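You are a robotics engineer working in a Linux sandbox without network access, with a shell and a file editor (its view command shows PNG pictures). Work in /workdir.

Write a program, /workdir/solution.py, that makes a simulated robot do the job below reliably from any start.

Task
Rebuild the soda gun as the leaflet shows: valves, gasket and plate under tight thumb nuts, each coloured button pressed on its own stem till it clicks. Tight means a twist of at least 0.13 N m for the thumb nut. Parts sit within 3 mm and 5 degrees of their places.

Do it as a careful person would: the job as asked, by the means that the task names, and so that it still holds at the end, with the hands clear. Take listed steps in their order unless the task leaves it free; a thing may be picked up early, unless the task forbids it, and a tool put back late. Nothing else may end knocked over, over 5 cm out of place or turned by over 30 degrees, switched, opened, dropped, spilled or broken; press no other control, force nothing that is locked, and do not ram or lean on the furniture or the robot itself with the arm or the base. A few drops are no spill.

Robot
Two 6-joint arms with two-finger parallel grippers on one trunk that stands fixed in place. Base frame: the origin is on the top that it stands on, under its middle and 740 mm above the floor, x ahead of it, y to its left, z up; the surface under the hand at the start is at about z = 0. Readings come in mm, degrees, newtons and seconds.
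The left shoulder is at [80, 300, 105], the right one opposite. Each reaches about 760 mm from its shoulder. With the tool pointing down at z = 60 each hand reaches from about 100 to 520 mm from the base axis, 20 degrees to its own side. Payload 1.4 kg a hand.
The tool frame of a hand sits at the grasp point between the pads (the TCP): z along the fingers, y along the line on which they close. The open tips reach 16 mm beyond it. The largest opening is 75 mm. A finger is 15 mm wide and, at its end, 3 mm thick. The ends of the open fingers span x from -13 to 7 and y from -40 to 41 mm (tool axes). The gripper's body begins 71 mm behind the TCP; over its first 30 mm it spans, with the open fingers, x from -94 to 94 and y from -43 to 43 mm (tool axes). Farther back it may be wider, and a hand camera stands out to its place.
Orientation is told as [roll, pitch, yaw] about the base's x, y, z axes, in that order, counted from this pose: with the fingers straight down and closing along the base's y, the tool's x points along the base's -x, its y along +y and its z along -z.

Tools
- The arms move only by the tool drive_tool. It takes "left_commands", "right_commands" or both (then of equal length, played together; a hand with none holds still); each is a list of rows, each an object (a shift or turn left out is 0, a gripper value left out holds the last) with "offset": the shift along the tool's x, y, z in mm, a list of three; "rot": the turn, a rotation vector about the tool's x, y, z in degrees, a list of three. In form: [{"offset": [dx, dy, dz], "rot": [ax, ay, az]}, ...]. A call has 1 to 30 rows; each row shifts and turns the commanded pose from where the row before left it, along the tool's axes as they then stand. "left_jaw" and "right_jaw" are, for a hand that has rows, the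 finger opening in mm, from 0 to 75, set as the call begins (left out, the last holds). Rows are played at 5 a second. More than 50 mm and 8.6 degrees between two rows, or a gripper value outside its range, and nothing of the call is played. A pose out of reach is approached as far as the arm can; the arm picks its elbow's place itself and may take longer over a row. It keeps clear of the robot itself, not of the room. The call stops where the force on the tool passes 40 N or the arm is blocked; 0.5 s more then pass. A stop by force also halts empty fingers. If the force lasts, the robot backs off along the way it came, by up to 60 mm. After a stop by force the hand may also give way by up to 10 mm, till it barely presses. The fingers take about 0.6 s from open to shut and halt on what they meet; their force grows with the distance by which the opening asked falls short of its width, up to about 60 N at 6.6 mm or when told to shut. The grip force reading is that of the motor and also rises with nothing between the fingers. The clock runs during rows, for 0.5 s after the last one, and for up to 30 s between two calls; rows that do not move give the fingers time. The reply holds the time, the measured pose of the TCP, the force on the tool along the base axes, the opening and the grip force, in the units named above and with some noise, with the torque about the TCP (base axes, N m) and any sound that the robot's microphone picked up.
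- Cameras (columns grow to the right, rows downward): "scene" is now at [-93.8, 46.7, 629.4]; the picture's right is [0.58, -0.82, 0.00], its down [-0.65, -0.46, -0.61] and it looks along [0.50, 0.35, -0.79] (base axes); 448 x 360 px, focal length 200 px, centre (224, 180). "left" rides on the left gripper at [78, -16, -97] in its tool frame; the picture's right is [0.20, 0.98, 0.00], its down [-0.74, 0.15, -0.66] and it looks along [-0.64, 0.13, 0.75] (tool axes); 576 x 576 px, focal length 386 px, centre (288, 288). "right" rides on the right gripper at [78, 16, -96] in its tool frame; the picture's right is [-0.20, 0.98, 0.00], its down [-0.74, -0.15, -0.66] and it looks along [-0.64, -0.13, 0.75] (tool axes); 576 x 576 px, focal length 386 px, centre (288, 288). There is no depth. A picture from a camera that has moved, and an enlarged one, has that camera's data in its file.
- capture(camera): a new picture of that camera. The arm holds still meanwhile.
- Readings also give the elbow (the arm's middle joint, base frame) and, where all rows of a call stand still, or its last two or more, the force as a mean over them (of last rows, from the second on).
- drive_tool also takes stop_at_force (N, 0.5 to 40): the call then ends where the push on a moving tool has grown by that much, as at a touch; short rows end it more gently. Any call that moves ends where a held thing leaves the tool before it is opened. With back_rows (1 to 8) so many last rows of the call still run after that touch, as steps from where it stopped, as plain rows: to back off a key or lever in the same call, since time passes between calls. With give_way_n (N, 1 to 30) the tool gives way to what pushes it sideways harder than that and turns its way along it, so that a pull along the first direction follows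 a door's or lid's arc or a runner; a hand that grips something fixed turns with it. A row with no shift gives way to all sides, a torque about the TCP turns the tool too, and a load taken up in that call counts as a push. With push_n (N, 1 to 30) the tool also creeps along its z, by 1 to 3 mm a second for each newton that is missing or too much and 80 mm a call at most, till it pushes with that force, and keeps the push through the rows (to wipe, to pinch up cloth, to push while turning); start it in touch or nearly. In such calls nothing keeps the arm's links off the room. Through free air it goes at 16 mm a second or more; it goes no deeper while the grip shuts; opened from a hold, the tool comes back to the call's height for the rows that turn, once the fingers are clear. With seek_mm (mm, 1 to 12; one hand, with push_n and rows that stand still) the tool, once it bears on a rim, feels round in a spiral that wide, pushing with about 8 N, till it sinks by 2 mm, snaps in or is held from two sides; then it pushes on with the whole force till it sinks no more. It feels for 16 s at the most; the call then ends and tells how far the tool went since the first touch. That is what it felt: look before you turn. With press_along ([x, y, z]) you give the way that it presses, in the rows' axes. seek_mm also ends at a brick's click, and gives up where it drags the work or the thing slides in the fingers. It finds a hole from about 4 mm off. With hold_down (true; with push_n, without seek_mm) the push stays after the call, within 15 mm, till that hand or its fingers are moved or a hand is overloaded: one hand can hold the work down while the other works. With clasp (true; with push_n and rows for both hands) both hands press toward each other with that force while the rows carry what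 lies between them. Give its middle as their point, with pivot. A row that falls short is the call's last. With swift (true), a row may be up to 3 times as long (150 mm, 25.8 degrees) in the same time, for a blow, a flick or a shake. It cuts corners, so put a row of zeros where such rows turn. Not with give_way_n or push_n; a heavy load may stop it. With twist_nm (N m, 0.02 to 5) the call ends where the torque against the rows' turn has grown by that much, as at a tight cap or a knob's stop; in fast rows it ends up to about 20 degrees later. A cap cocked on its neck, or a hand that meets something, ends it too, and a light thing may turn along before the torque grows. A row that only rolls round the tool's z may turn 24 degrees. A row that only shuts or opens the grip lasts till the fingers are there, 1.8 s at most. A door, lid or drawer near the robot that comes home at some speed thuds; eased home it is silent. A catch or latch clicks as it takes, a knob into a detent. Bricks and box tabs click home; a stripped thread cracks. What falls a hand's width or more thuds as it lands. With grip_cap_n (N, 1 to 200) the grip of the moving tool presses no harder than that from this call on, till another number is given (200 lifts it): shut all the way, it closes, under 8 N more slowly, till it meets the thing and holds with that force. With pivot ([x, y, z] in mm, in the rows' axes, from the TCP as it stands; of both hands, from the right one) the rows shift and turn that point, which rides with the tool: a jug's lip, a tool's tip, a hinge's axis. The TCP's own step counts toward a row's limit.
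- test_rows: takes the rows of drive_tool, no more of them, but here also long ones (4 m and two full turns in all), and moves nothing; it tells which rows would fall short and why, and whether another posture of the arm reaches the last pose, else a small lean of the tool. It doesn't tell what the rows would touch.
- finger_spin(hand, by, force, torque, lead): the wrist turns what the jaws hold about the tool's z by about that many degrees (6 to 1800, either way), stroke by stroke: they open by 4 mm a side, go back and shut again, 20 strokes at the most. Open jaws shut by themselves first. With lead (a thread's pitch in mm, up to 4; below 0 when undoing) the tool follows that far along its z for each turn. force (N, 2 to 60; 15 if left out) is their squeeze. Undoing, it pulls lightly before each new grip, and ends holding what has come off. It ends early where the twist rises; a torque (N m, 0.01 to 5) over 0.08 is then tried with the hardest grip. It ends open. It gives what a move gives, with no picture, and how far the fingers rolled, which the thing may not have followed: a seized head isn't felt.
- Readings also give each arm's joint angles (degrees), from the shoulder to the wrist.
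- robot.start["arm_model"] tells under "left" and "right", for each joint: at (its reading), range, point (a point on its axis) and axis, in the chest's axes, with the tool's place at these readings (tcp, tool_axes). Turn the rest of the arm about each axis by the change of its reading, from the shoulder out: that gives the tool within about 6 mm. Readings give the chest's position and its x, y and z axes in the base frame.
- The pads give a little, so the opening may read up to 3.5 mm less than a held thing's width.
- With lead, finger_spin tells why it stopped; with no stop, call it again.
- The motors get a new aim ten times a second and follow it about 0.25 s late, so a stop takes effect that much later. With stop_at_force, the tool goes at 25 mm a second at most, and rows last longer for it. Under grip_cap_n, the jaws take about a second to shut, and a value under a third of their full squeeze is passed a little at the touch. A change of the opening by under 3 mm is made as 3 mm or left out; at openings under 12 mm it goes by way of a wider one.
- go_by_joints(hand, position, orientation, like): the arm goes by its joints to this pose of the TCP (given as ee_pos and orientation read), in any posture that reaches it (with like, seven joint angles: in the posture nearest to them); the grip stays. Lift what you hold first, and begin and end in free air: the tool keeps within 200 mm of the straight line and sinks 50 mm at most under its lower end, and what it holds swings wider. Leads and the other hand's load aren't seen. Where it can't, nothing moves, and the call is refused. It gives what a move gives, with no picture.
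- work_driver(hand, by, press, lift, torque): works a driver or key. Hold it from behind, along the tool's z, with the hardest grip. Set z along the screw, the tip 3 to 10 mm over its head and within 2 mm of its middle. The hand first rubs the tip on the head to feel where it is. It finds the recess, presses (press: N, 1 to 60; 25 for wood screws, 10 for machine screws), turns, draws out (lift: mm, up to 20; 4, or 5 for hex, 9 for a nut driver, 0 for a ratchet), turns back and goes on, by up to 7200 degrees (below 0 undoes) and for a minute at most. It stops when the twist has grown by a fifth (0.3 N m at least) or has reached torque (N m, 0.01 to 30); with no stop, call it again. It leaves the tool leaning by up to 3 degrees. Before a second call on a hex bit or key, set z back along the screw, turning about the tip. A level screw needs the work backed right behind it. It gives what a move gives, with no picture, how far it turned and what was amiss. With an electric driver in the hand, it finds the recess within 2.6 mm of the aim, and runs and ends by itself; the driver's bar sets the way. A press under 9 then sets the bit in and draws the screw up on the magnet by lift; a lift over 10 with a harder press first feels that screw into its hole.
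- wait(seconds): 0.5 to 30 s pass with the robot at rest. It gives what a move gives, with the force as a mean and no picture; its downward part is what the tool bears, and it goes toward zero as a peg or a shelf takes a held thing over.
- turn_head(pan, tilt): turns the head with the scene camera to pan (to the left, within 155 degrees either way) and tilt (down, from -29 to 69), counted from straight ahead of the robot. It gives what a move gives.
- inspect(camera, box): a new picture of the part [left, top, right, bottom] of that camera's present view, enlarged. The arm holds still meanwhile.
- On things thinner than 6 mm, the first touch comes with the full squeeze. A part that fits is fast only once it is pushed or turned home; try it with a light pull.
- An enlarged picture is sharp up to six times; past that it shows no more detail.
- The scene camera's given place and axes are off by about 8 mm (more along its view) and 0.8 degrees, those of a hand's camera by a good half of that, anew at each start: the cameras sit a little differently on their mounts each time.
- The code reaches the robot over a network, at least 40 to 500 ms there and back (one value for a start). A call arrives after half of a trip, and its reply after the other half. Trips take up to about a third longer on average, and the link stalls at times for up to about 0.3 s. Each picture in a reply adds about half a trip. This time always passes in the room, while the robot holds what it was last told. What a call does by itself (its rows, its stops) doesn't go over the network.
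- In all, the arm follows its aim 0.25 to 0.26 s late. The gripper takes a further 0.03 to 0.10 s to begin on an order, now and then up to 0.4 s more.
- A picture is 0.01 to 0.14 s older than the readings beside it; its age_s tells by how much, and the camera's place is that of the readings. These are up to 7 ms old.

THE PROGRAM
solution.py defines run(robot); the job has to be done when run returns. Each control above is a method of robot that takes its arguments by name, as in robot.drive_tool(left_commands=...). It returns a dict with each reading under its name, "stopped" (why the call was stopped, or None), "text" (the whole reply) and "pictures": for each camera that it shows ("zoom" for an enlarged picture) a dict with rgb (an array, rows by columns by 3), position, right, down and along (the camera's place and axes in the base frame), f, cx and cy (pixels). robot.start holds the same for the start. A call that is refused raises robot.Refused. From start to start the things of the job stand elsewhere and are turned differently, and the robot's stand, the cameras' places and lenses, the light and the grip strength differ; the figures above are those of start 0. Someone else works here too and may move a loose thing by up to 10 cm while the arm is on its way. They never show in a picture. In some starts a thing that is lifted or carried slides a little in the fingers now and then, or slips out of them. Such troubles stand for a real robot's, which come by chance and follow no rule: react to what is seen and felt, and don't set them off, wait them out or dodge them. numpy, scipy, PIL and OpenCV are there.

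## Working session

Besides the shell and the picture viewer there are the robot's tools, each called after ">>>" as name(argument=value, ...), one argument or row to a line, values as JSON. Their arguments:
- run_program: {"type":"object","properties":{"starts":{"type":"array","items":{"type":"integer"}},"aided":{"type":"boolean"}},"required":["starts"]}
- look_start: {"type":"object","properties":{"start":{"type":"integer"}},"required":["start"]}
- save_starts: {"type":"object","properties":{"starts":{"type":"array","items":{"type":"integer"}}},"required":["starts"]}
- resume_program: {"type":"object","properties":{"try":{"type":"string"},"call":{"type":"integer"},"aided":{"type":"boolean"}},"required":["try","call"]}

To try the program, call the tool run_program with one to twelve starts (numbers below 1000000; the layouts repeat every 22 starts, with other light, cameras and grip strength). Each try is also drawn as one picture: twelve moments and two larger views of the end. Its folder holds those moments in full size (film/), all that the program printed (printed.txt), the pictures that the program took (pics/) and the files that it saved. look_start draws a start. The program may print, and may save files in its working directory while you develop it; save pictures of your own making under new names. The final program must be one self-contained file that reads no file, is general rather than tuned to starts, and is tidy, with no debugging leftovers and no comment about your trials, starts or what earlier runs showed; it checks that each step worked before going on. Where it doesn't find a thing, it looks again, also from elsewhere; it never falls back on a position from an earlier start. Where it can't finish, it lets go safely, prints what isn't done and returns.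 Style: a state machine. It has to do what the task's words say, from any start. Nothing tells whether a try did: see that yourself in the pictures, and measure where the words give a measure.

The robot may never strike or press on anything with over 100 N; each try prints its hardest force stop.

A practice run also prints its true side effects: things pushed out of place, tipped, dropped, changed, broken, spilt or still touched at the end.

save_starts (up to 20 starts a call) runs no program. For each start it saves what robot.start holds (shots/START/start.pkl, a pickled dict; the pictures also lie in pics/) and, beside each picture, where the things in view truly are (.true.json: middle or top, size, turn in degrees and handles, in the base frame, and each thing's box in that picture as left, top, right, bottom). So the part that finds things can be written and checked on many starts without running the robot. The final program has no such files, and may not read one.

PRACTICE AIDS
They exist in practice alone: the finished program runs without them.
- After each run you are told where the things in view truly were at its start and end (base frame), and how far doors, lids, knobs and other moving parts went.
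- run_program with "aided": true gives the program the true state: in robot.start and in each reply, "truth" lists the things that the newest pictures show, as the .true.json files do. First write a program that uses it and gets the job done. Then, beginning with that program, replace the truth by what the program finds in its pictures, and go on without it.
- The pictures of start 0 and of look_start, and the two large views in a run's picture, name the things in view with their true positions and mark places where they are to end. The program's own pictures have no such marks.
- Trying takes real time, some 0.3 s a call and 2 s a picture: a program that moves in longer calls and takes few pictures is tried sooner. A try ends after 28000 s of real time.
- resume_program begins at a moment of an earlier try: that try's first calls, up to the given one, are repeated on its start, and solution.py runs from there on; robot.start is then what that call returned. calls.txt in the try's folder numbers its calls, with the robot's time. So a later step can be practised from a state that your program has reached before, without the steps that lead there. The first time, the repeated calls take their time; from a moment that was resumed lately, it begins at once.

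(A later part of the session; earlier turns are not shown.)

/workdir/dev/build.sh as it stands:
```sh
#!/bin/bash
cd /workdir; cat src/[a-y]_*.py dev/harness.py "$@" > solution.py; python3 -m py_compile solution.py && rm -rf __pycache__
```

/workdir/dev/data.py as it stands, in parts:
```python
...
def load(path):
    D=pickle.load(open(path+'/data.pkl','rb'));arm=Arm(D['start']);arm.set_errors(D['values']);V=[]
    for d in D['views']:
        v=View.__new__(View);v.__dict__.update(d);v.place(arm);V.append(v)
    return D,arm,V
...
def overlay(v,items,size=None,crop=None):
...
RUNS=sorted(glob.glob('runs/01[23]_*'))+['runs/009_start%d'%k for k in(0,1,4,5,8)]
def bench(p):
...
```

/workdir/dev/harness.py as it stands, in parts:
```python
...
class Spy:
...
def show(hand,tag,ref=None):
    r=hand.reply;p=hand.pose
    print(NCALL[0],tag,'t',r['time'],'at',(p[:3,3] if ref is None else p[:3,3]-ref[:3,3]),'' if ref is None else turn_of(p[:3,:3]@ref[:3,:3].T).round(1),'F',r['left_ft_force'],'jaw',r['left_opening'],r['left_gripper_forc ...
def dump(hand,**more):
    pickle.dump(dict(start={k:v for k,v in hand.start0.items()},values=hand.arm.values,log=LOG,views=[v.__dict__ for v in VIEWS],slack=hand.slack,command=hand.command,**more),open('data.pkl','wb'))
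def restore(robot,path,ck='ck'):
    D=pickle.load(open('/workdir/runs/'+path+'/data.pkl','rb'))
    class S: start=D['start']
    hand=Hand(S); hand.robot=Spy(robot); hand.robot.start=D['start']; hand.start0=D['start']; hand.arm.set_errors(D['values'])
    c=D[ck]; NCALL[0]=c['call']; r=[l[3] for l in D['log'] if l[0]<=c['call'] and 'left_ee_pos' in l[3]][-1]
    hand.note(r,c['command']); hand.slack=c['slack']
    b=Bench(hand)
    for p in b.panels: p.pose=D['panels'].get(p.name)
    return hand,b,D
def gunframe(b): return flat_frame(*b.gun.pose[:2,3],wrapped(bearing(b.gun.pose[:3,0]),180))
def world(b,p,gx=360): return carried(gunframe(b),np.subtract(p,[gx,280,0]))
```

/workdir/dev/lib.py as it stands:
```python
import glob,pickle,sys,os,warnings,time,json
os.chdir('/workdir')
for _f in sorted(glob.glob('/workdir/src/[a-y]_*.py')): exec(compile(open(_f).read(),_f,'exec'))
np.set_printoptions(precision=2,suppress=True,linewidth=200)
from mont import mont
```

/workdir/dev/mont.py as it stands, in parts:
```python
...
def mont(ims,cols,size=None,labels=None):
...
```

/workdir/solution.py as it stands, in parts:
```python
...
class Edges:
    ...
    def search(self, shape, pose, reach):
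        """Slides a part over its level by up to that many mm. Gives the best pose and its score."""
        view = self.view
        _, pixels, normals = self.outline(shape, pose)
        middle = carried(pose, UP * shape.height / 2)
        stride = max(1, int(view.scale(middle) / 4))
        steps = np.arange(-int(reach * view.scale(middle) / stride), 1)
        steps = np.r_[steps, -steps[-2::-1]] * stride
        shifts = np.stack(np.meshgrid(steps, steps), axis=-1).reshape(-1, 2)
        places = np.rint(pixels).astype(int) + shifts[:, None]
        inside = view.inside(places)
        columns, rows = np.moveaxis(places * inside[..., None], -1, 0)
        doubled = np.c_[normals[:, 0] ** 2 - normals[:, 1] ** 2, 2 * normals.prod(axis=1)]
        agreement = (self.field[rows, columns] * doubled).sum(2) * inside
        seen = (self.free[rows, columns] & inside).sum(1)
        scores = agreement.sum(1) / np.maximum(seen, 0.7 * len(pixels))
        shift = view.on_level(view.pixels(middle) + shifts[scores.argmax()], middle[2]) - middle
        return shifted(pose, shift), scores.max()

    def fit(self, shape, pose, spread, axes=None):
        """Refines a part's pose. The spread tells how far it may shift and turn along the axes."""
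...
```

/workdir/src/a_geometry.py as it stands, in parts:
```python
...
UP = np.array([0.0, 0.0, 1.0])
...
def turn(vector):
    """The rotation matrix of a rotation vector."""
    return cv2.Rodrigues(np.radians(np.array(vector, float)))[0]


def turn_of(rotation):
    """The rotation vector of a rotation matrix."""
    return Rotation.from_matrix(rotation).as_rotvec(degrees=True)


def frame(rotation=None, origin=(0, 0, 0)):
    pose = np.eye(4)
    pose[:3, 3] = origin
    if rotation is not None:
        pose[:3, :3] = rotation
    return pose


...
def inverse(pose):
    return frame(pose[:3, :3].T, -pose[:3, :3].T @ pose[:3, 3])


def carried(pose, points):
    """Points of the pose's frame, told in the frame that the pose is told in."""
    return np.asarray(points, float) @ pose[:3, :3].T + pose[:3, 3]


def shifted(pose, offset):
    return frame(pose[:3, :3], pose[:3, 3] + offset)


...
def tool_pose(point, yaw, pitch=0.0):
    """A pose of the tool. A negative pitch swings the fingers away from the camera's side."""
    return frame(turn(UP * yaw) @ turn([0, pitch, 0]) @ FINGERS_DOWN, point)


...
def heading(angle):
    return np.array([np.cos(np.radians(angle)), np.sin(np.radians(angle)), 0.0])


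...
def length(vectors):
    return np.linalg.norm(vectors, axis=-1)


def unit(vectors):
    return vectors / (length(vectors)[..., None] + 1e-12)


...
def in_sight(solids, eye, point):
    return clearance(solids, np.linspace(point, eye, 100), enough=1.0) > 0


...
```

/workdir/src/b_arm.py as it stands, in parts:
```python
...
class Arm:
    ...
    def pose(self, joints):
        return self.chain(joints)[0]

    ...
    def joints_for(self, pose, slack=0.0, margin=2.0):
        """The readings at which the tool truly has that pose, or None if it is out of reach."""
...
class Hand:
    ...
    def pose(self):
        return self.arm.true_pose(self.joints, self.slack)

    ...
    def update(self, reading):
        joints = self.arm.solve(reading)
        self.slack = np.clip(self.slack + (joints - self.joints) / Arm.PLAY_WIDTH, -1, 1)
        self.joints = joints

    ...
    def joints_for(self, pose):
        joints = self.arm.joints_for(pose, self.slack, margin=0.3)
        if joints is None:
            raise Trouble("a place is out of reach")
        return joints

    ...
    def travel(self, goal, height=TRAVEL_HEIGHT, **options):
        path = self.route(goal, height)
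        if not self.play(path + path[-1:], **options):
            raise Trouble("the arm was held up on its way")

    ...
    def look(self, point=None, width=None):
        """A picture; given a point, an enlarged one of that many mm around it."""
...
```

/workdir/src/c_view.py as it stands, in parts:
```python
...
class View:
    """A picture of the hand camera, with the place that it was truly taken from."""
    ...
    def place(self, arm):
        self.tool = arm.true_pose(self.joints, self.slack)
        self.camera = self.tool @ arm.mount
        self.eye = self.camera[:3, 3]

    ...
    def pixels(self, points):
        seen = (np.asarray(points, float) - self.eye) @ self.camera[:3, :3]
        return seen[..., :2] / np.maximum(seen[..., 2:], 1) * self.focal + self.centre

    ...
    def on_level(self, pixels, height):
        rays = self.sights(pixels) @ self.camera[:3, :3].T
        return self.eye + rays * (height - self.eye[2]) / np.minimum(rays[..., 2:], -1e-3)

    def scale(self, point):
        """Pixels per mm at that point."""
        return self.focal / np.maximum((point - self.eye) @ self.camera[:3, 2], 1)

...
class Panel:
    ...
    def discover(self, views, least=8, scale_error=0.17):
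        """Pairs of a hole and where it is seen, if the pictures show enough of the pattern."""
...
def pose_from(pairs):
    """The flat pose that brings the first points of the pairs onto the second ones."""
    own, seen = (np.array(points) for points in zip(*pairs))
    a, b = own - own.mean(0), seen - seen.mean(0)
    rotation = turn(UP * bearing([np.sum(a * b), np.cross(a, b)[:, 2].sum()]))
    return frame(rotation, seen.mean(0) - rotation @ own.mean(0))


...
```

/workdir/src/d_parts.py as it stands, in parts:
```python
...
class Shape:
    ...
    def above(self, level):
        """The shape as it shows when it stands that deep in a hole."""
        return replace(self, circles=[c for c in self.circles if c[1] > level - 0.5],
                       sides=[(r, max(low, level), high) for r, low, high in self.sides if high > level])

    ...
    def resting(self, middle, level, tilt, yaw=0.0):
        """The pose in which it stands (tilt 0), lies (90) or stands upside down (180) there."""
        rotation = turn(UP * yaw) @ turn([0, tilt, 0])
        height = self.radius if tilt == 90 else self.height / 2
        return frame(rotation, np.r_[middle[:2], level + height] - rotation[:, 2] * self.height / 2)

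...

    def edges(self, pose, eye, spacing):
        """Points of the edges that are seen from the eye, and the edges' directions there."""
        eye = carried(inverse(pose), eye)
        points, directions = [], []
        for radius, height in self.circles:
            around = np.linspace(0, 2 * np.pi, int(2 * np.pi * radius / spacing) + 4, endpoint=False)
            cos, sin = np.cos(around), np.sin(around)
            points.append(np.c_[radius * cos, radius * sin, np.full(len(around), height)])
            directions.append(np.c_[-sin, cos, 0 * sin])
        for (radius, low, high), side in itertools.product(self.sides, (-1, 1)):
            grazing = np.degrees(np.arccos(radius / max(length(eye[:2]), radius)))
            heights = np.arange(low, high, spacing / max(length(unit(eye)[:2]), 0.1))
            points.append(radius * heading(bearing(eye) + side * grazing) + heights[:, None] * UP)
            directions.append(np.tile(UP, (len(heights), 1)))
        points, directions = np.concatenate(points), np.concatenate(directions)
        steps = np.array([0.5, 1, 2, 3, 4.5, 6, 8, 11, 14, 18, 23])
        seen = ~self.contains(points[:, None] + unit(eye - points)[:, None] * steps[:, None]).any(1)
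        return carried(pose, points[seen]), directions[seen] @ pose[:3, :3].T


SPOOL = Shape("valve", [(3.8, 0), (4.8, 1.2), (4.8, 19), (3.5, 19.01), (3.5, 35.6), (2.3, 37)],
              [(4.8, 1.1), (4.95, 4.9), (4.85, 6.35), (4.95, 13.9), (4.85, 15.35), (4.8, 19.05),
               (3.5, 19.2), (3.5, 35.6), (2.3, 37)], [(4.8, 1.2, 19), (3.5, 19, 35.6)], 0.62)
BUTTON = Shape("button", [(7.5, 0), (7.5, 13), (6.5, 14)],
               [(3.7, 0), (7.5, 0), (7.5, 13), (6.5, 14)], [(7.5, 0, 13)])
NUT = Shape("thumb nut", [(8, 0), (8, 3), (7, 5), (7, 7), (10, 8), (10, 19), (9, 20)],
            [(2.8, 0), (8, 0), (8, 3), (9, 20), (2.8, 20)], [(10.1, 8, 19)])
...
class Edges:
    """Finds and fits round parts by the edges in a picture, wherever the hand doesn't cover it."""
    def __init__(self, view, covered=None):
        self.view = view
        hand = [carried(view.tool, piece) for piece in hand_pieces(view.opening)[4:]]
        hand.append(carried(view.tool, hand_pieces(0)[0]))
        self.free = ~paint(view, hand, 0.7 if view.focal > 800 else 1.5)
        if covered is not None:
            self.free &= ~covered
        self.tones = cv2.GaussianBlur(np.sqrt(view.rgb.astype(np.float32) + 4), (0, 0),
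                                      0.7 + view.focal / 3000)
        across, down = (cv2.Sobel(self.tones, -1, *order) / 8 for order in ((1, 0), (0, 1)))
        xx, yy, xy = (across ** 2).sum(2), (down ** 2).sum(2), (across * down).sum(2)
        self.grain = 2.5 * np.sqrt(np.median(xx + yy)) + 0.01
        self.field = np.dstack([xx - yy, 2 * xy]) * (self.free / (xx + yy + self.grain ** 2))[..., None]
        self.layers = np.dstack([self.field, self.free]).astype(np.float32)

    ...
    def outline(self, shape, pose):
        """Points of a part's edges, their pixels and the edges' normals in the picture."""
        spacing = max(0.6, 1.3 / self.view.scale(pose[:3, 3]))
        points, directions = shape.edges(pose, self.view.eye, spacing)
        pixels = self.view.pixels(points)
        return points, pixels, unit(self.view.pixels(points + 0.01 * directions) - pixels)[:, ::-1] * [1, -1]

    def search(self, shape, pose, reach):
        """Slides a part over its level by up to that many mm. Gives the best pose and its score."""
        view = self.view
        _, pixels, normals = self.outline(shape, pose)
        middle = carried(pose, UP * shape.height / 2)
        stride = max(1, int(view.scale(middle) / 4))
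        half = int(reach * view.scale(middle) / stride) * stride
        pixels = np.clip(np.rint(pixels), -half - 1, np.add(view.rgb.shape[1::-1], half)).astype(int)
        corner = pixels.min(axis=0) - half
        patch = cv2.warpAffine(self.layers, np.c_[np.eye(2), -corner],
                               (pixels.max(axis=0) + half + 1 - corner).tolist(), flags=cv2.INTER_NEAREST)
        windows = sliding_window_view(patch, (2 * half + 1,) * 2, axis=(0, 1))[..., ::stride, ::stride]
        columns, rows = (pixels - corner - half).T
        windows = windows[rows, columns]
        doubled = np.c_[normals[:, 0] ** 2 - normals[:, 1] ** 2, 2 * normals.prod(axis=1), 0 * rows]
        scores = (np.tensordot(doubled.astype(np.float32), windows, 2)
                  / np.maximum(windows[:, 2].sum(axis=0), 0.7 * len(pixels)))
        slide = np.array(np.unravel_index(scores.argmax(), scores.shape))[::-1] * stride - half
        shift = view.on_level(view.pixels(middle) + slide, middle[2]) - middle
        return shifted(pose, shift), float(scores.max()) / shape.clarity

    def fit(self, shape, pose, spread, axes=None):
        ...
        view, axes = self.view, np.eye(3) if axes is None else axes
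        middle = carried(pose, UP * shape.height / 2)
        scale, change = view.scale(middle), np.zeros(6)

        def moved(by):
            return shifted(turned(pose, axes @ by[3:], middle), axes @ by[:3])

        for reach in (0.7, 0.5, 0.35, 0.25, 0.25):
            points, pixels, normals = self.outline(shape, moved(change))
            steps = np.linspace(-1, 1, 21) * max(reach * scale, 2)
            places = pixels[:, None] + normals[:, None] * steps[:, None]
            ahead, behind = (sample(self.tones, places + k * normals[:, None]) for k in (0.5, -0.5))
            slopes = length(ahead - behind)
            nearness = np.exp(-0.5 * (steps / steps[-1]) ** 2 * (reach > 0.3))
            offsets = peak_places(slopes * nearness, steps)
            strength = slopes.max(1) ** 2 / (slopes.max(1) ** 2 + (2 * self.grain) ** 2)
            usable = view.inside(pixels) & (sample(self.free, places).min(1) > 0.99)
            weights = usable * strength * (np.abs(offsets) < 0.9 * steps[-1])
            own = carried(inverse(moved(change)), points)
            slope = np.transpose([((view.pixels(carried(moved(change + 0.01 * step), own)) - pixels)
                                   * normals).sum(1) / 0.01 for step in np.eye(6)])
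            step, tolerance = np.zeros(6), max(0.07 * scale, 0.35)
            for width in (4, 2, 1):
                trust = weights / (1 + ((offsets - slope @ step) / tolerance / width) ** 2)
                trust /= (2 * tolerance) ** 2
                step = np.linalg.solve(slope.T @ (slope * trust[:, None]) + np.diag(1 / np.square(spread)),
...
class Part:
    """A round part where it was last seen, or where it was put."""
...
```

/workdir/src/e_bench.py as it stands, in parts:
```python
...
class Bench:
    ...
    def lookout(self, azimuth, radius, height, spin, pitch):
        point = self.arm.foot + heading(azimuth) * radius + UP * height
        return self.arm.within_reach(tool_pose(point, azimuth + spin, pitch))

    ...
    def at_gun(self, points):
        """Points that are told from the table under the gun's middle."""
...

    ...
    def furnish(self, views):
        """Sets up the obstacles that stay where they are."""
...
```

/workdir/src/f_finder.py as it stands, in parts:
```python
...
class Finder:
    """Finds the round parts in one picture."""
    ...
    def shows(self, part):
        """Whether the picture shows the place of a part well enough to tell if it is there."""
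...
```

View /workdir/out/a.png

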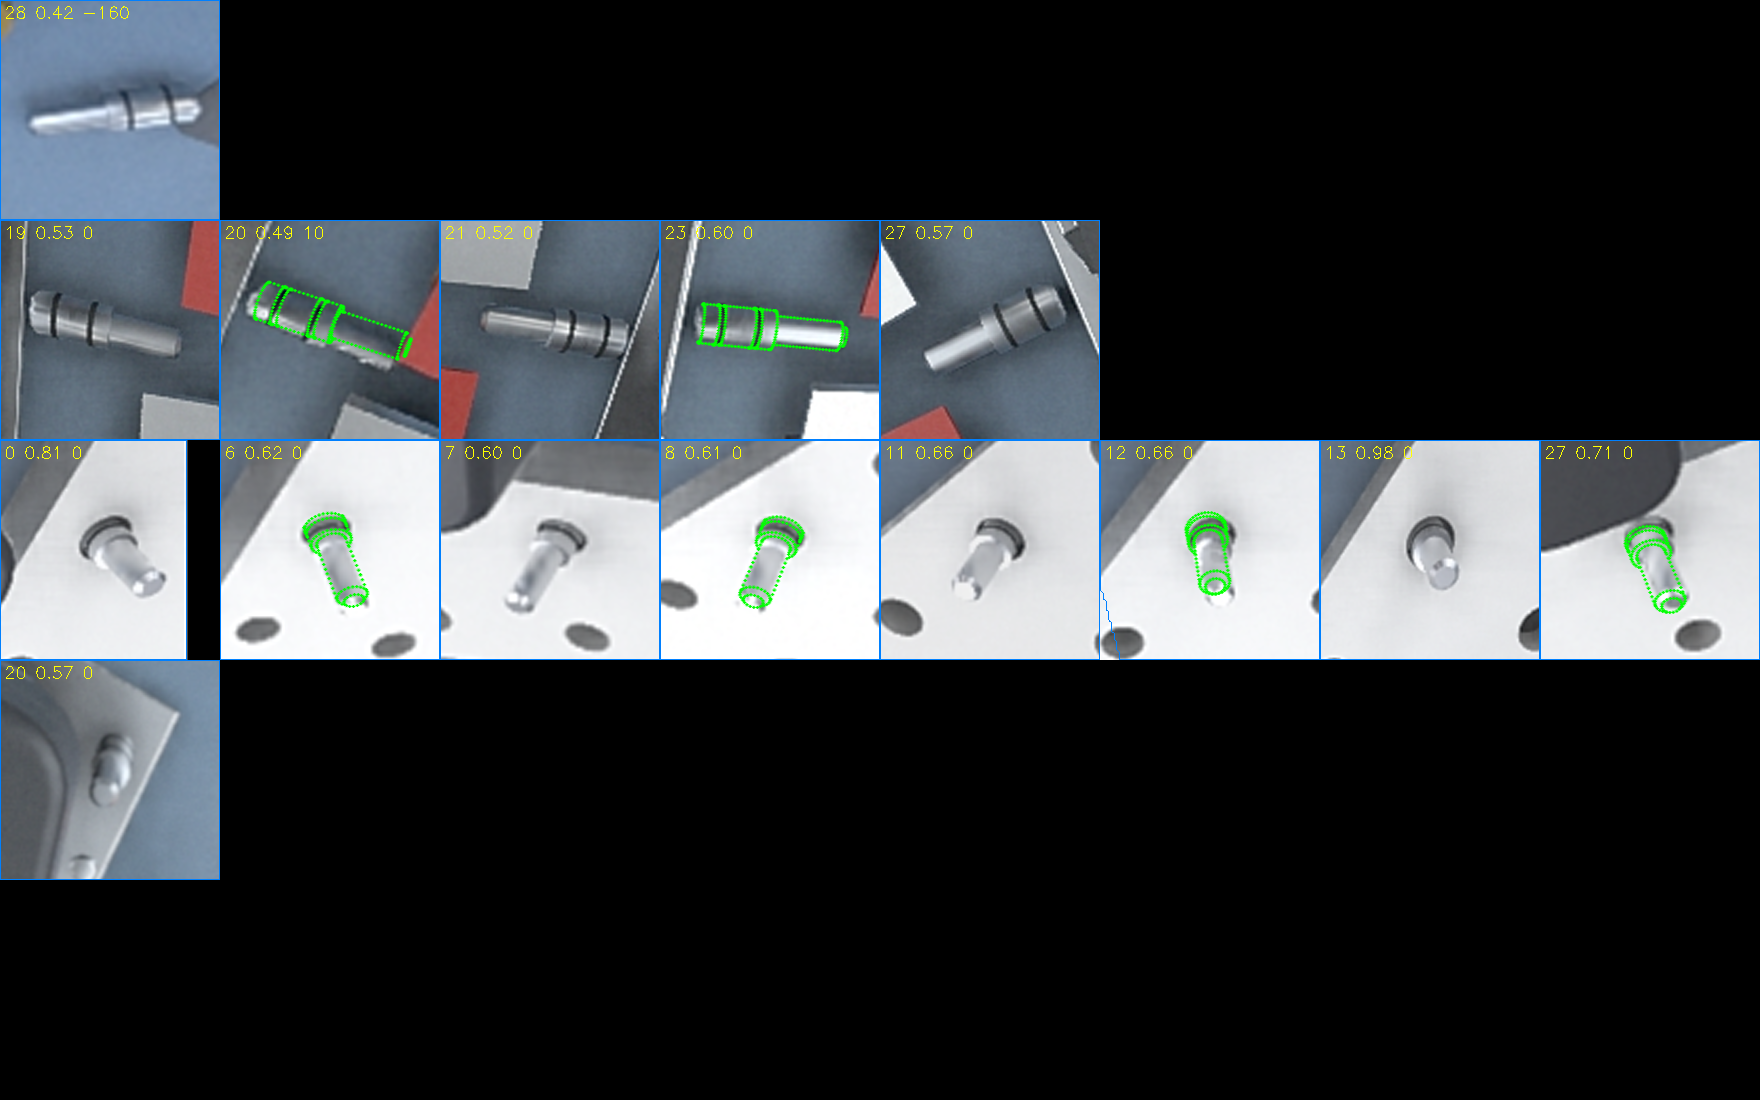

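```bash
cd /workdir; export OMP_NUM_THREADS=1; cat > dev/t11.py <<'E'
from data import *
from multiprocessing import Pool
def kind(t): return SPOOL if t['name']=='valve spool' else NUT if t['name']=='thumb nut' else BUTTON if t['name'].endswith(' button') else None
def one(p):
    b,V,T=bench(p);T=[t for t in T if kind(t)];out=[]
    for k,v in list(enumerate(V))[::2]:
        F=Finder(b,v)
        for t in T:
            sh=kind(t);z=t['centre'][2];lv={24:5.5,22:3}.get(z,0);q=Part(sh,sh.resting(t['at'],lv,t['tilt'],0),sunk=12.5*(z==24))
            if F.shows(q): out.append((p,k,sh.name+('-lying' if t['tilt'] else '-sunk' if q.sunk else ''),t['at'],lv,t['tilt'],q.sunk))
        for px in F.spots:
            m=v.on_level(px,10)
            if length(m-b.arm.foot)<640 and v.scale(m)>1.1 and in_sight(F.solids,v.eye,m) and min(length(t['at'][:2]-m[:2]) for t in T)>40: out.append((p,k,'false',m,0,0,0))
        if k==0:
            for h in carried(b.holder.pose,b.holder.holes):
                q=Part(SPOOL,frame(None,h-12.5*UP),sunk=12.5)
                if F.shows(q) and min(length(t['at'][:2]-h[:2]) for t in T)>20: out.append((p,k,'false-sunk',h,5.5,0,12.5))
    return out
with Pool(2) as P: R=sum(P.map(one,RUNS[::2]+['runs/012_start6','runs/012_start9']),[])
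pickle.dump(R,open('out/r.pkl','wb'))
E
python3 dev/t11.py
cat > dev/t12.py <<'E'
from data import *
import collections
R=pickle.load(open('out/r.pkl','rb'));B={p:bench(p)[1] for p in {r[0] for r in R}};S=collections.defaultdict(list);E={}
for p,k,n,at,lv,tilt,sunk in R:
    if (p,k) not in E: E={(p,k):Edges(B[p][k])}
    e=E[p,k];f=lambda sh,tl,ys,reach: max(e.search(sh.above(sunk) if sunk else sh,sh.resting(at,lv,tl,y),reach)[1]*sh.clarity for y in ys)
    if n=='false':
        for sh in(SPOOL,BUTTON): S['false '+sh.name].append(f(sh,0,[0],9))
        if len(S['false valve'])%8==0: S['false lying'].append(f(SPOOL,90,range(0,360,10),9))
    else:
        sh=NUT if 'nut' in n else BUTTON if 'but' in n else SPOOL
        S[n].append(f(sh,tilt,range(0,360,10) if tilt else [0],2.5))
        if n=='valve': S['valve as button'].append(f(BUTTON,0,[0],9))
        if n=='button': S['button as valve'].append(f(SPOOL,0,[0],9));S['button as nut'].append(f(NUT,0,[0],9))
for n in sorted(S): print('%18s'%n,len(S[n]),np.percentile(S[n],[2,10,50,90,98,100]))
E
python3 dev/t12.py
python3 - <<'E'
p='/workdir/src/d_parts.py';s=open(p).read()
s=s.replace('''        xx, yy, xy = (across ** 2).sum(2), (down ** 2).sum(2), (across * down).sum(2)
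        self.grain = 2.5 * np.sqrt(np.median(xx + yy)) + 0.01
''','''        self.grain = 2.5 * np.sqrt(np.median((across ** 2 + down ** 2).sum(2))) + 0.01
        xx, yy, xy = (cv2.GaussianBlur(product.sum(2), (0, 0), float(os.environ.get("SB", 0.8)))
                      for product in (across ** 2, down ** 2, across * down))
''')
s=s.replace('''        """Points of a part's edges, their pixels and the edges' normals in the picture."""''','''        """Points of a part's edges, their pixels, and the edges' normals, as long as they show."""''')
s=s.replace('''        return points, pixels, unit(self.view.pixels(points + 0.01 * directions) - pixels)[:, ::-1] * [1, -1]''','''        along = (self.view.pixels(points + 0.01 * directions) - pixels) * 100 / self.view.scale(pose[:3, 3])
        return points, pixels, along[:, ::-1] * [1, -1]''')
s=s.replace('''        doubled = np.c_[normals[:, 0] ** 2 - normals[:, 1] ** 2, 2 * normals.prod(axis=1), 0 * rows]
        scores = (np.tensordot(doubled.astype(np.float32), windows, 2)
                  / np.maximum(windows[:, 2].sum(axis=0), 0.7 * len(pixels)))
''','''        doubled = np.c_[normals[:, 0] ** 2 - normals[:, 1] ** 2, 2 * normals.prod(axis=1)]
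        weights = length(doubled)
        scores = (np.tensordot(doubled.astype(np.float32), windows[:, :2], 2)
                  / np.maximum(np.tensordot(weights, windows[:, 2], 1), 0.7 * weights.sum()))
''')
s=s.replace('''            points, pixels, normals = self.outline(shape, moved(change))
''','''            points, pixels, normals = self.outline(shape, moved(change))
            shares, normals = length(normals), unit(normals)
''')
s=s.replace("weights = usable * strength * (np","weights = usable * shares * strength * (np")
s=s.replace("[(4.8, 1.1), (4.95, 4.9)","[(3.8, 0), (4.8, 1.1), (4.95, 4.9)")
s=s.replace("spacing / max(length(unit(eye)[:2]), 0.1))","spacing)")
open(p,'w').write(s)
E
for s in 0.3 0.8 1.2; do echo $s; SB=$s python3 dev/t12.py; done
```

```text
            button 237 [0.7  0.81 0.89 0.94 0.96 0.97]
     button as nut 237 [0.33 0.4  0.52 0.64 0.71 0.77]
   button as valve 237 [0.24 0.28 0.36 0.48 0.58 0.61]
      false button 1737 [0.13 0.17 0.25 0.35 0.41 0.68]
       false lying 217 [0.14 0.17 0.25 0.32 0.38 0.42]
       false valve 1737 [0.06 0.11 0.19 0.28 0.34 0.42]
        false-sunk 37 [0.16 0.17 0.22 0.25 0.25 0.27]
         thumb nut 53 [0.63 0.77 0.91 0.94 0.96 0.97]
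             valve 261 [0.44 0.49 0.56 0.61 0.64 0.66]
   valve as button 261 [0.25 0.28 0.38 0.49 0.54 0.56]
       valve-lying 2 [0.25 0.26 0.28 0.3  0.3  0.3 ]
        valve-sunk 8 [0.35 0.37 0.4  0.55 0.65 0.67]
0.3
            button 237 [0.72 0.83 0.9  0.95 0.96 0.97]
     button as nut 237 [0.37 0.43 0.54 0.65 0.72 0.77]
   button as valve 237 [0.27 0.32 0.4  0.51 0.57 0.61]
      false button 1737 [0.12 0.17 0.27 0.37 0.44 0.73]
       false lying 217 [0.16 0.19 0.27 0.35 0.41 0.43]
       false valve 1737 [0.07 0.12 0.2  0.29 0.34 0.48]
        false-sunk 37 [0.19 0.2  0.25 0.28 0.29 0.29]
         thumb nut 53 [0.64 0.78 0.91 0.94 0.97 0.97]
             valve 261 [0.47 0.52 0.59 0.65 0.68 0.71]
   valve as button 261 [0.26 0.3  0.4  0.5  0.55 0.58]
       valve-lying 2 [0.35 0.35 0.38 0.41 0.41 0.41]
        valve-sunk 8 [0.35 0.4  0.47 0.59 0.67 0.69]
0.8
            button 237 [0.72 0.8  0.89 0.93 0.95 0.96]
     button as nut 237 [0.39 0.46 0.58 0.69 0.76 0.79]
   button as valve 237 [0.29 0.35 0.43 0.52 0.61 0.65]
      false button 1737 [0.11 0.17 0.27 0.38 0.45 0.72]
       false lying 217 [0.13 0.18 0.26 0.36 0.39 0.42]
       false valve 1737 [0.07 0.11 0.2  0.29 0.35 0.44]
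        false-sunk 37 [0.18 0.2  0.24 0.28 0.29 0.29]
         thumb nut 53 [0.62 0.77 0.88 0.91 0.95 0.96]
             valve 261 [0.48 0.52 0.61 0.67 0.71 0.74]
   valve as button 261 [0.27 0.32 0.4  0.51 0.56 0.6 ]
       valve-lying 2 [0.31 0.32 0.36 0.4  0.4  0.41]
        valve-sunk 8 [0.38 0.42 0.48 0.59 0.7  0.73]
1.2
            button 237 [0.69 0.77 0.87 0.92 0.94 0.96]
     button as nut 237 [0.39 0.48 0.61 0.73 0.77 0.8 ]
   button as valve 237 [0.3  0.35 0.42 0.52 0.61 0.66]
      false button 1737 [0.1  0.16 0.27 0.38 0.45 0.71]
       false lying 217 [0.13 0.17 0.26 0.34 0.39 0.44]
       false valve 1737 [0.06 0.1  0.19 0.29 0.35 0.44]
        false-sunk 37 [0.19 0.2  0.25 0.29 0.3  0.31]
         thumb nut 53 [0.6  0.75 0.85 0.89 0.93 0.94]
             valve 261 [0.43 0.48 0.58 0.65 0.7  0.72]
   valve as button 261 [0.29 0.33 0.4  0.54 0.6  0.63]
       valve-lying 2 [0.31 0.31 0.35 0.38 0.39 0.39]
        valve-sunk 8 [0.38 0.39 0.45 0.56 0.68 0.71]
```

```bash
cd /workdir; export OMP_NUM_THREADS=1; sed -i 's/float(os.environ.get("SB", 0.8))/0.6/' src/d_parts.py
python3 - <<'E'
p='/workdir/dev/harness.py';s=open(p).read()
s=s.replace("views=[v.__dict__ for v in VIEWS]","views=[{k:x for k,x in v.__dict__.items() if k!='rims'} for v in VIEWS]")
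s=s.replace('''    return hand,b,D
''','''    b.gun.pose=shifted(gunframe(b),UP*66); V=[]
    for d in D['views']:
        v=View.__new__(View);v.__dict__.update(d);v.place(hand.arm)
        if v.focal<800 and v.call<=D['ck']['call']: V.append(v)
    if b.holder.pose is None or '009' in path: b.holder.pose=pose_from(b.holder.discover(V,5,0.04))
    b.furnish(V[:29]); b.views=V[:29]
    return hand,b,D
''')
open(p,'w').write(s)
E
cat > dev/x2.py <<'E'
def run(robot):
    hand,b,D=restore(robot,'013_start17')
    try:
        p=world(b,[372,230,5],310)
        for yaw,pitch in((90,20),(-90,20),(-60,0),(0,30)):
            hand.travel(shifted(tool_pose(p,yaw,pitch),UP*85),left_jaw=20); hand.look(p,50)
        hand.travel(b.lookout(0,250,145,0,0))
        for az,r in((50,74),(-47,81),(0,83)):
          for h in(39,17):
            print(az,r,h)
            for pitch in(-36,-24,-12,0,12,24,33):
                o=''
                for spin in range(-180,180,15):
                    g=tool_pose(hand.arm.foot+heading(az)*r+UP*h-b.at_gun([0,0,0])*[0,0,0],az+spin,pitch)
                    q=hand.arm.joints_for(g)
                    if q is None: o+='.';continue
                    s=inverse(hand.arm.pose(hand.command))@hand.arm.pose(q)
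                    rr=robot.test_rows(left_commands=[{'offset':s[:3,3].tolist(),'rot':turn_of(s[:3,:3]).tolist()}]) if spin%30==0 else None
                    o+='?' if rr is None else 'O' if 'every row is in reach' in rr['text'] else 'x'
                    if rr and o[-1]=='x': last=rr['text']
                print('  %3d'%pitch,o)
        print(last)
    finally:
        dump(hand,panels={p.name:p.pose for p in b.panels})
E
dev/build.sh dev/x2.py; python3 -c "
import pickle;D=pickle.load(open('runs/013_start17/data.pkl','rb'));print(D['ck']['call'],D['panels']['gun'][:3,3]);m=D['start']['arm_model']['left'];print(m['range'],m['point'])"
```

```text
66 [291.44411519 272.56258041  66.        ]
[[-148.0, 173.0], [-88.0, 118.0], [0.0, 0.0], [2.0, 175.0], [-88.0, 88.0], [2.0, 178.0], [-118.0, 118.0]] [[60.0, 300.0, -40.9], [80.0, 299.8, 0.0], [80.0, 299.8, 0.0], [194.9, 299.0, 237.7], [447.1, 297.2, 241.3], [485.0, 297.0, 166.5], [444.8, 297.0, 132.1]]
```

>>> resume_program(
  try="013_start17",
  call=66,
  aided=true,
)

```text
start 17: the program crashed; ended at 118 s after 6 calls; force stops 0; side effects: none; picture: runs/014_start17/film.png
truly, at the start (base frame, mm): valve spool middle [365.0, 360.0, 19.0], turned 93.0 degrees; valve spool middle [372.0, 230.0, 5.0], turned 91.0 degrees; gun gasket middle [416.0, 330.0, 13.0], turned -89.0 degrees; button plate middle [419.0, 134.0, 14.0], turned -86.0 degrees; thumb nut middle [105.0, 136.0, 10.0], turned -153.0 degrees; snuffer lid middle [425.0, -245.0, 35.0], turned -90.0 degrees; gasket rest middle [416.0, 330.0, 6.0], turned -89.0 degrees; bar torch middle [348.0, -389.0, 54.0], turned -30.0 degrees; serving slate middle [310.0, -225.0, 9.0], turned -90.0 degrees; soda gun leaflet middle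 [579.0, 280.0, 133.0], turned -90.0 degrees; smoker leaflet middle [579.0, -225.0, 133.0], turned -90.0 degrees; plate rest middle [419.0, 134.0, 6.0], turned -86.0 degrees; smoke top middle [425.0, -105.0, 18.0], turned -90.0 degrees; brass chimney middle [205.0, -255.0, 14.0], turned -90.0 degrees; valve holder middle [337.0, 498.0, 9.0], turned -94.0 degrees; rim seal middle [205.0, -155.0, 6.0], turned -90.0 degrees
truly, at the end (base frame, mm): valve spool middle [199.0, 370.0, 19.0], turned 17.0 degrees; valve spool middle [199.0, 407.0, 19.0], turned 23.0 degrees; valve spool middle [359.0, 516.0, 24.0], turned -121.0 degrees; valve spool middle [365.0, 360.0, 19.0], turned 93.0 degrees; valve spool middle [231.0, 396.0, 19.0], turned 137.0 degrees; valve spool middle [372.0, 230.0, 5.0], turned 91.0 degrees; valve spool middle [247.0, 287.0, 19.0], turned 16.0 degrees; gun gasket middle [416.0, 330.0, 13.0], turned -89.0 degrees; button plate middle [419.0, 134.0, 14.0], turned -86.0 degrees; thumb nut middle [105.0, 136.0, 10.0], turned -153.0 degrees; brown button middle [201.0, 210.0, 7.0], turned 20.0 degrees; green button middle [160.0, 455.0, 7.0], turned -55.0 degrees; orange button middle [359.0, 570.0, 7.0], turned 89.0 degrees; snuffer lid middle [425.0, -245.0, 35.0], turned -90.0 degrees; bar torch middle [348.0, -389.0, 54.0], turned -30.0 degrees; gasket rest middle [416.0, 330.0, 6.0], turned -89.0 degrees
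Traceback (most recent call last):
  File "solution.py", line 1143, in run
    hand.travel(shifted(tool_pose(p,yaw,pitch),UP*85),left_jaw=20); hand.look(p,50)
    ~~~~~~~~~~~^^^^^^^^^^^^^^^^^^^^^^^^^^^^^^^^^^^^^^^^^^^^^^^^^^^
  File "solution.py", line 338, in travel
    path = self.route(goal, height)
  File "solution.py", line 335, in route
    return up[1:] + across + down[:-1] + [self.joints_for(goal)]
                                          ~~~~~~~~~~~~~~~^^^^^^
  File "solution.py", line 312, in joints_for
    raise Trouble("a place is out of reach")
<run_path>.Trouble: a place is out of reach
```

```bash
cd /workdir; export OMP_NUM_THREADS=1; sed -i 's/for yaw,pitch in((90,20),(-90,20),(-60,0),(0,30)):/for yaw,pitch in((90,20),(-90,20),(-60,0),(0,10)):/' dev/x2.py; dev/build.sh dev/x2.py
```

```text
(no output)
```

>>> resume_program(
  try="013_start17",
  call=66,
  aided=true,
)

```text
start 17: the program ran to its end; ended at 254 s after 375 calls; force stops 0; side effects: none; picture: runs/015_start17/film.png
truly, at the start (base frame, mm): valve spool middle [365.0, 360.0, 19.0], turned 93.0 degrees; valve spool middle [372.0, 230.0, 5.0], turned 91.0 degrees; gun gasket middle [416.0, 330.0, 13.0], turned -89.0 degrees; button plate middle [419.0, 134.0, 14.0], turned -86.0 degrees; thumb nut middle [105.0, 136.0, 10.0], turned -153.0 degrees; snuffer lid middle [425.0, -245.0, 35.0], turned -90.0 degrees; gasket rest middle [416.0, 330.0, 6.0], turned -89.0 degrees; bar torch middle [348.0, -389.0, 54.0], turned -30.0 degrees; serving slate middle [310.0, -225.0, 9.0], turned -90.0 degrees; soda gun leaflet middle [579.0, 280.0, 133.0], turned -90.0 degrees; smoker leaflet middle [579.0, -225.0, 133.0], turned -90.0 degrees; plate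 rest middle [419.0, 134.0, 6.0], turned -86.0 degrees; smoke top middle [425.0, -105.0, 18.0], turned -90.0 degrees; brass chimney middle [205.0, -255.0, 14.0], turned -90.0 degrees; valve holder middle [337.0, 498.0, 9.0], turned -94.0 degrees; rim seal middle [205.0, -155.0, 6.0], turned -90.0 degrees
truly, at the end (base frame, mm): valve spool middle [199.0, 370.0, 19.0], turned 17.0 degrees; valve spool middle [199.0, 407.0, 19.0], turned 23.0 degrees; valve spool middle [359.0, 516.0, 24.0], turned -121.0 degrees; valve spool middle [365.0, 360.0, 19.0], turned 93.0 degrees; valve spool middle [231.0, 396.0, 19.0], turned 137.0 degrees; valve spool middle [372.0, 230.0, 5.0], turned 91.0 degrees; valve spool middle [247.0, 287.0, 19.0], turned 16.0 degrees; gun gasket middle [416.0, 330.0, 13.0], turned -89.0 degrees; button plate middle [419.0, 134.0, 14.0], turned -86.0 degrees; thumb nut middle [105.0, 136.0, 10.0], turned -153.0 degrees; brown button middle [201.0, 210.0, 7.0], turned 20.0 degrees; green button middle [160.0, 455.0, 7.0], turned -55.0 degrees; orange button middle [359.0, 570.0, 7.0], turned 89.0 degrees; snuffer lid middle [425.0, -245.0, 35.0], turned -90.0 degrees; bar torch middle [348.0, -389.0, 54.0], turned -30.0 degrees; serving slate middle [310.0, -225.0, 9.0], turned -90.0 degrees
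50 74 39
  -36 .........?x?x?x?x.......
  -24 ......x?x?x?x?x?x?x.....
  -12 .....?x?x?x?x?x?x?x?x...
    0 ...?x?x?x?x?x?x?x?x?x?..
   12 ..x?x?x?x?x?x?x?x?x?x?x.
   24 ..x?x?x?x?x?x?x?x?x?x?..
   33 x?x?x?x?x?x?x?x?x?x?x..?
50 74 17
  -36 .........?x?.?x?x.......
  -24 ......x?x?x?x?x?x?x.....
  -12 .....?x?x?x?x?x?x?x?x...
    0 ...?x?x?x?x?x?x?x?x?x?..
   12 .?x?x?x?x?x?x?x?x?x?x?x?
   24 .?x?x?x?x?x?x?x?x?x?x?..
   33 x?x?x?O?x?x?x?x?x?x?x..?
-47 81 39
  -36 ........x?x?x?x?x?......
  -24 .......?x?x?x?x?x?x.....
  -12 .....?x?x?x?x?x?x?x?x...
    0 ...?x?x?x?x?x?x?x?x?x?..
   12 .?x?x?x?O?x?x?x?O?x?x?x?
   24 ..x?x?x?x?x?x?x?O?x?x?x.
   33 ..x?x?x?x?x?x?x?O?x?x?x?
-47 81 17
  -36 ........x?x?x?x?x?......
  -24 .......?x?x?x?x?x?x.....
  -12 .....?x?x?x?x?x?x?x?x...
    0 ...?x?x?x?x?x?x?x?x?x?..
   12 .?x?x?x?x?x?x?x?O?x?x?x?
   24 ..x?x?x?x?x?x?x?O?x?x?x?
   33 x.x?x?x?x?x?x?x?O?O?x?x?
0 83 39
  -36 ........x?x?x?x?x?......
  -24 ......x?x?x?x?x?x?x.....
  -12 .....?x?x?x?x?x?x?x?x...
    0 ...?x?O?O?x?x?x?x?x?x?..
   12 .?x?x?O?O?x?x?x?O?x?x?x?
   24 ..x?x?O?O?x?x?O?O?x?x?x.
   33 .?x?x?O?O?x?x?O?O?x?x?x?
0 83 17
  -36 ........x?x?x?x?x?......
  -24 ......x?x?x?x?x?x?x.....
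  -12 .....?x?x?x?x?x?x?x?x...
    0 ...?x?x?O?x?x?x?x?x?x?..
   12 .?x?x?O?O?x?x?x?O?x?x?x?
   24 .?x?x?O?O?x?x?x?O?x?x?x?
   33 .?x?x?O?x?x?x?O?O?O?x?x?
left hand would fall short: row 1 (row 1: the arm would meet the robot's body; short by 63.0 mm and 39.0 degrees; no clear posture reaches the last pose from here)
```

```bash
cd /workdir; export OMP_NUM_THREADS=1; cat > dev/t10.py <<'E'
from data import *
D,arm,V=load('runs/015_start17');G=gunframe(D);p=carried(G,[62,-50,0]);ims=[];lab=[]
for v in V:
    E=Edges(v);pose,s=max((E.search(SPOOL,SPOOL.resting(p,0,90,y),4) for y in range(-10,11,2)),key=lambda r:r[1])
    pose,s2=E.fit(SPOOL,pose,[1,1,.3,3,3,3]);print(s,s2,pose[:3,3]-p,pose[:3,2])
    ims+=[overlay(v,[],450),overlay(v,[(SPOOL,pose)],450)]
cv2.imwrite('out/a.png',mont(ims,4,450))
E
python3 dev/t10.py
cat > dev/x2.py <<'E'
def run(robot):
    hand,b,D=restore(robot,'013_start17');arm=hand.arm;rng=np.random.default_rng(0);out=[]
    hand.travel(b.lookout(0,250,145,0,0))
    while len(out)<700:
        az=rng.uniform(-70,70);r=rng.uniform(60,130);h=rng.choice([15,30,40,70,100,140])
        g=tool_pose(arm.foot+heading(az)*r+UP*h,az+rng.uniform(-150,150),rng.uniform(-30,35))@frame(turn([rng.uniform(-25,25),0,0]))
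        qs=[arm.joints_for(shifted(g,heading(az)*d+UP*d/2)) for d in(120,60,30,0)]
        if any(q is None for q in qs): continue
        rows=hand.rows(qs[:1]);ps=[arm.pose(q) for q in [hand.command]+[r[1] for r in rows]+qs[1:]]
        ss=[inverse(a)@c for a,c in zip(ps,ps[1:])]
        if len(ss)>30: continue
        t=robot.test_rows(left_commands=[{'offset':s[:3,3].tolist(),'rot':turn_of(s[:3,:3]).tolist()} for s in ss])['text']
        out.append((qs[-1],len(ss),t))
    pickle.dump(out,open('guard.pkl','wb'))
E
dev/build.sh dev/x2.py
```

```text
1.043692627675707 1.051906165975391 [-17.02   0.52   5.38] [ 1.    0.01 -0.02]
1.0486058134707223 1.0672347277285916 [-18.75  -0.67   4.93] [1. 0. 0.]
0.9890361517328495 1.0451074828044757 [-18.13  -0.07   5.48] [ 1.   -0.   -0.01]
1.0324146943817052 1.0446463373127635 [-18.71  -0.38   5.11] [ 1.  0. -0.]
```

View /workdir/out/a.png

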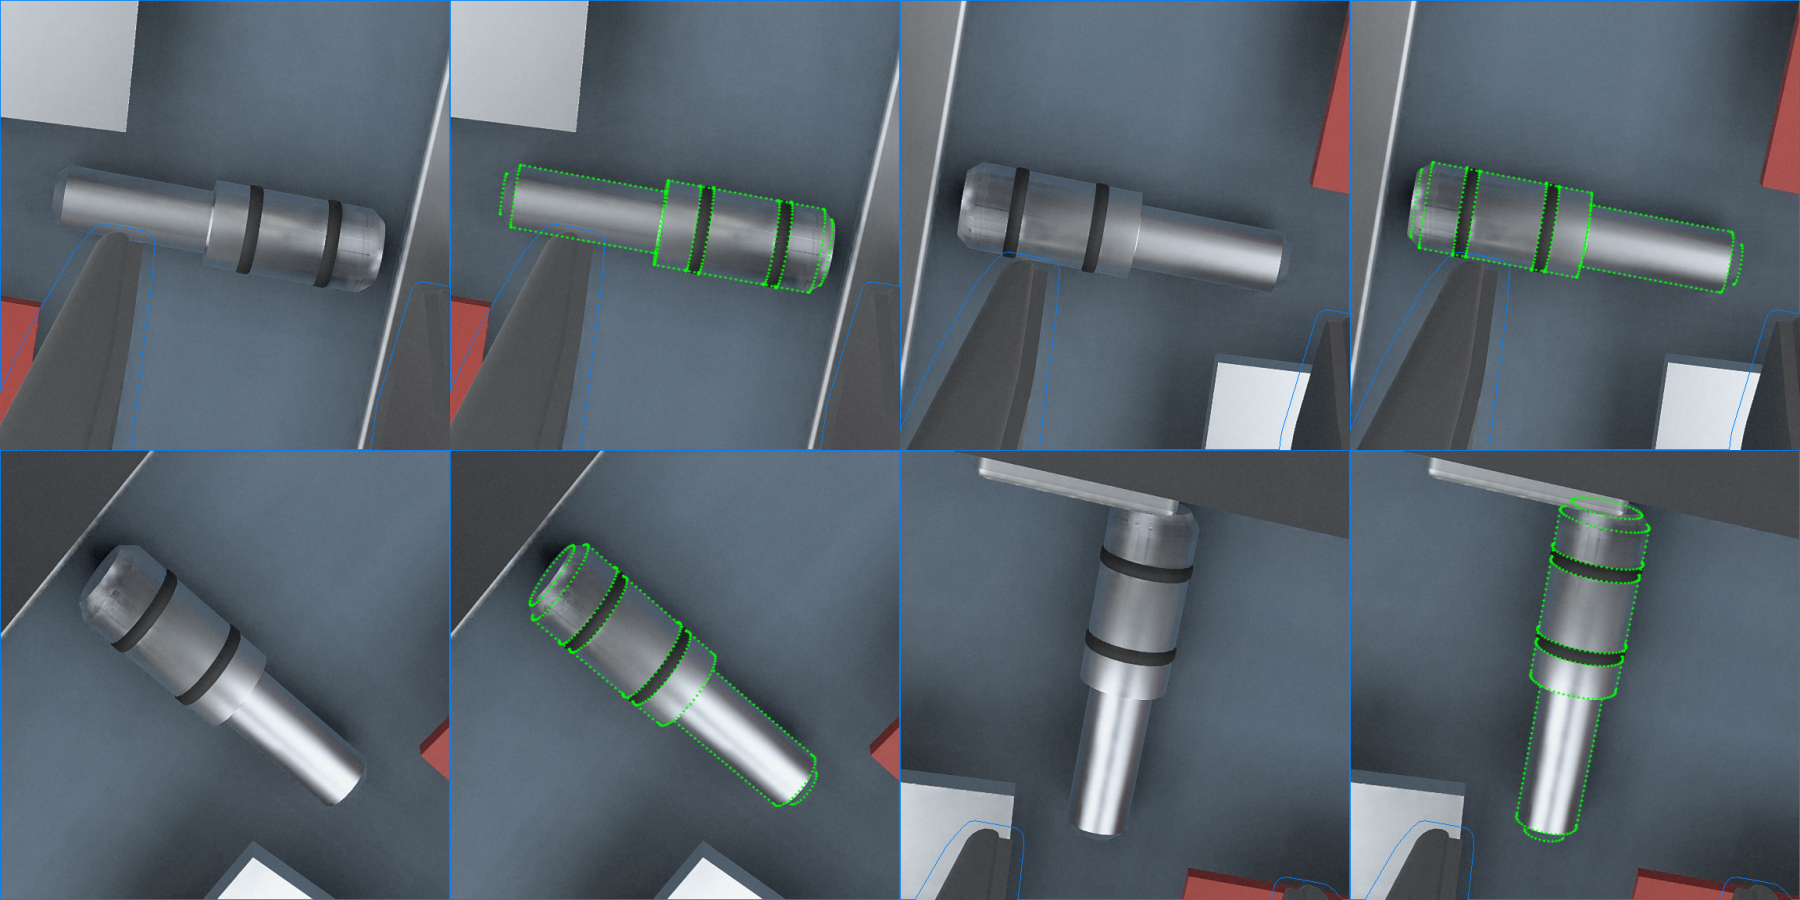

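>>> resume_program(
  try="013_start17",
  call=66,
)

```text
start 17: the program ran to its end; ended at 370 s after 701 calls; force stops 0; side effects: none; picture: runs/016_start17/film.png
truly, at the start (base frame, mm): valve spool middle [365.0, 360.0, 19.0], turned 93.0 degrees; valve spool middle [372.0, 230.0, 5.0], turned 91.0 degrees; gun gasket middle [416.0, 330.0, 13.0], turned -89.0 degrees; button plate middle [419.0, 134.0, 14.0], turned -86.0 degrees; thumb nut middle [105.0, 136.0, 10.0], turned -153.0 degrees; snuffer lid middle [425.0, -245.0, 35.0], turned -90.0 degrees; gasket rest middle [416.0, 330.0, 6.0], turned -89.0 degrees; bar torch middle [348.0, -389.0, 54.0], turned -30.0 degrees; serving slate middle [310.0, -225.0, 9.0], turned -90.0 degrees; soda gun leaflet middle [579.0, 280.0, 133.0], turned -90.0 degrees; smoker leaflet middle [579.0, -225.0, 133.0], turned -90.0 degrees; plate rest middle [419.0, 134.0, 6.0], turned -86.0 degrees; smoke top middle [425.0, -105.0, 18.0], turned -90.0 degrees; brass chimney middle [205.0, -255.0, 14.0], turned -90.0 degrees; valve holder middle [337.0, 498.0, 9.0], turned -94.0 degrees; rim seal middle [205.0, -155.0, 6.0], turned -90.0 degrees
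truly, at the end (base frame, mm): valve spool middle [199.0, 370.0, 19.0], turned 17.0 degrees; valve spool middle [199.0, 407.0, 19.0], turned 23.0 degrees; valve spool middle [359.0, 516.0, 24.0], turned -121.0 degrees; valve spool middle [365.0, 360.0, 19.0], turned 93.0 degrees; valve spool middle [231.0, 396.0, 19.0], turned 137.0 degrees; valve spool middle [247.0, 287.0, 19.0], turned 16.0 degrees; gun gasket middle [416.0, 330.0, 13.0], turned -89.0 degrees; button plate middle [419.0, 134.0, 14.0], turned -86.0 degrees; thumb nut middle [105.0, 136.0, 10.0], turned -153.0 degrees; brown button middle [201.0, 210.0, 7.0], turned 20.0 degrees; green button middle [160.0, 455.0, 7.0], turned -55.0 degrees; orange button middle [359.0, 570.0, 7.0], turned 89.0 degrees; snuffer lid middle [425.0, -245.0, 35.0], turned -90.0 degrees; bar torch middle [348.0, -389.0, 54.0], turned -30.0 degrees; serving slate middle [310.0, -225.0, 9.0], turned -90.0 degrees; gasket rest middle [416.0, 330.0, 6.0], turned -89.0 degrees
```

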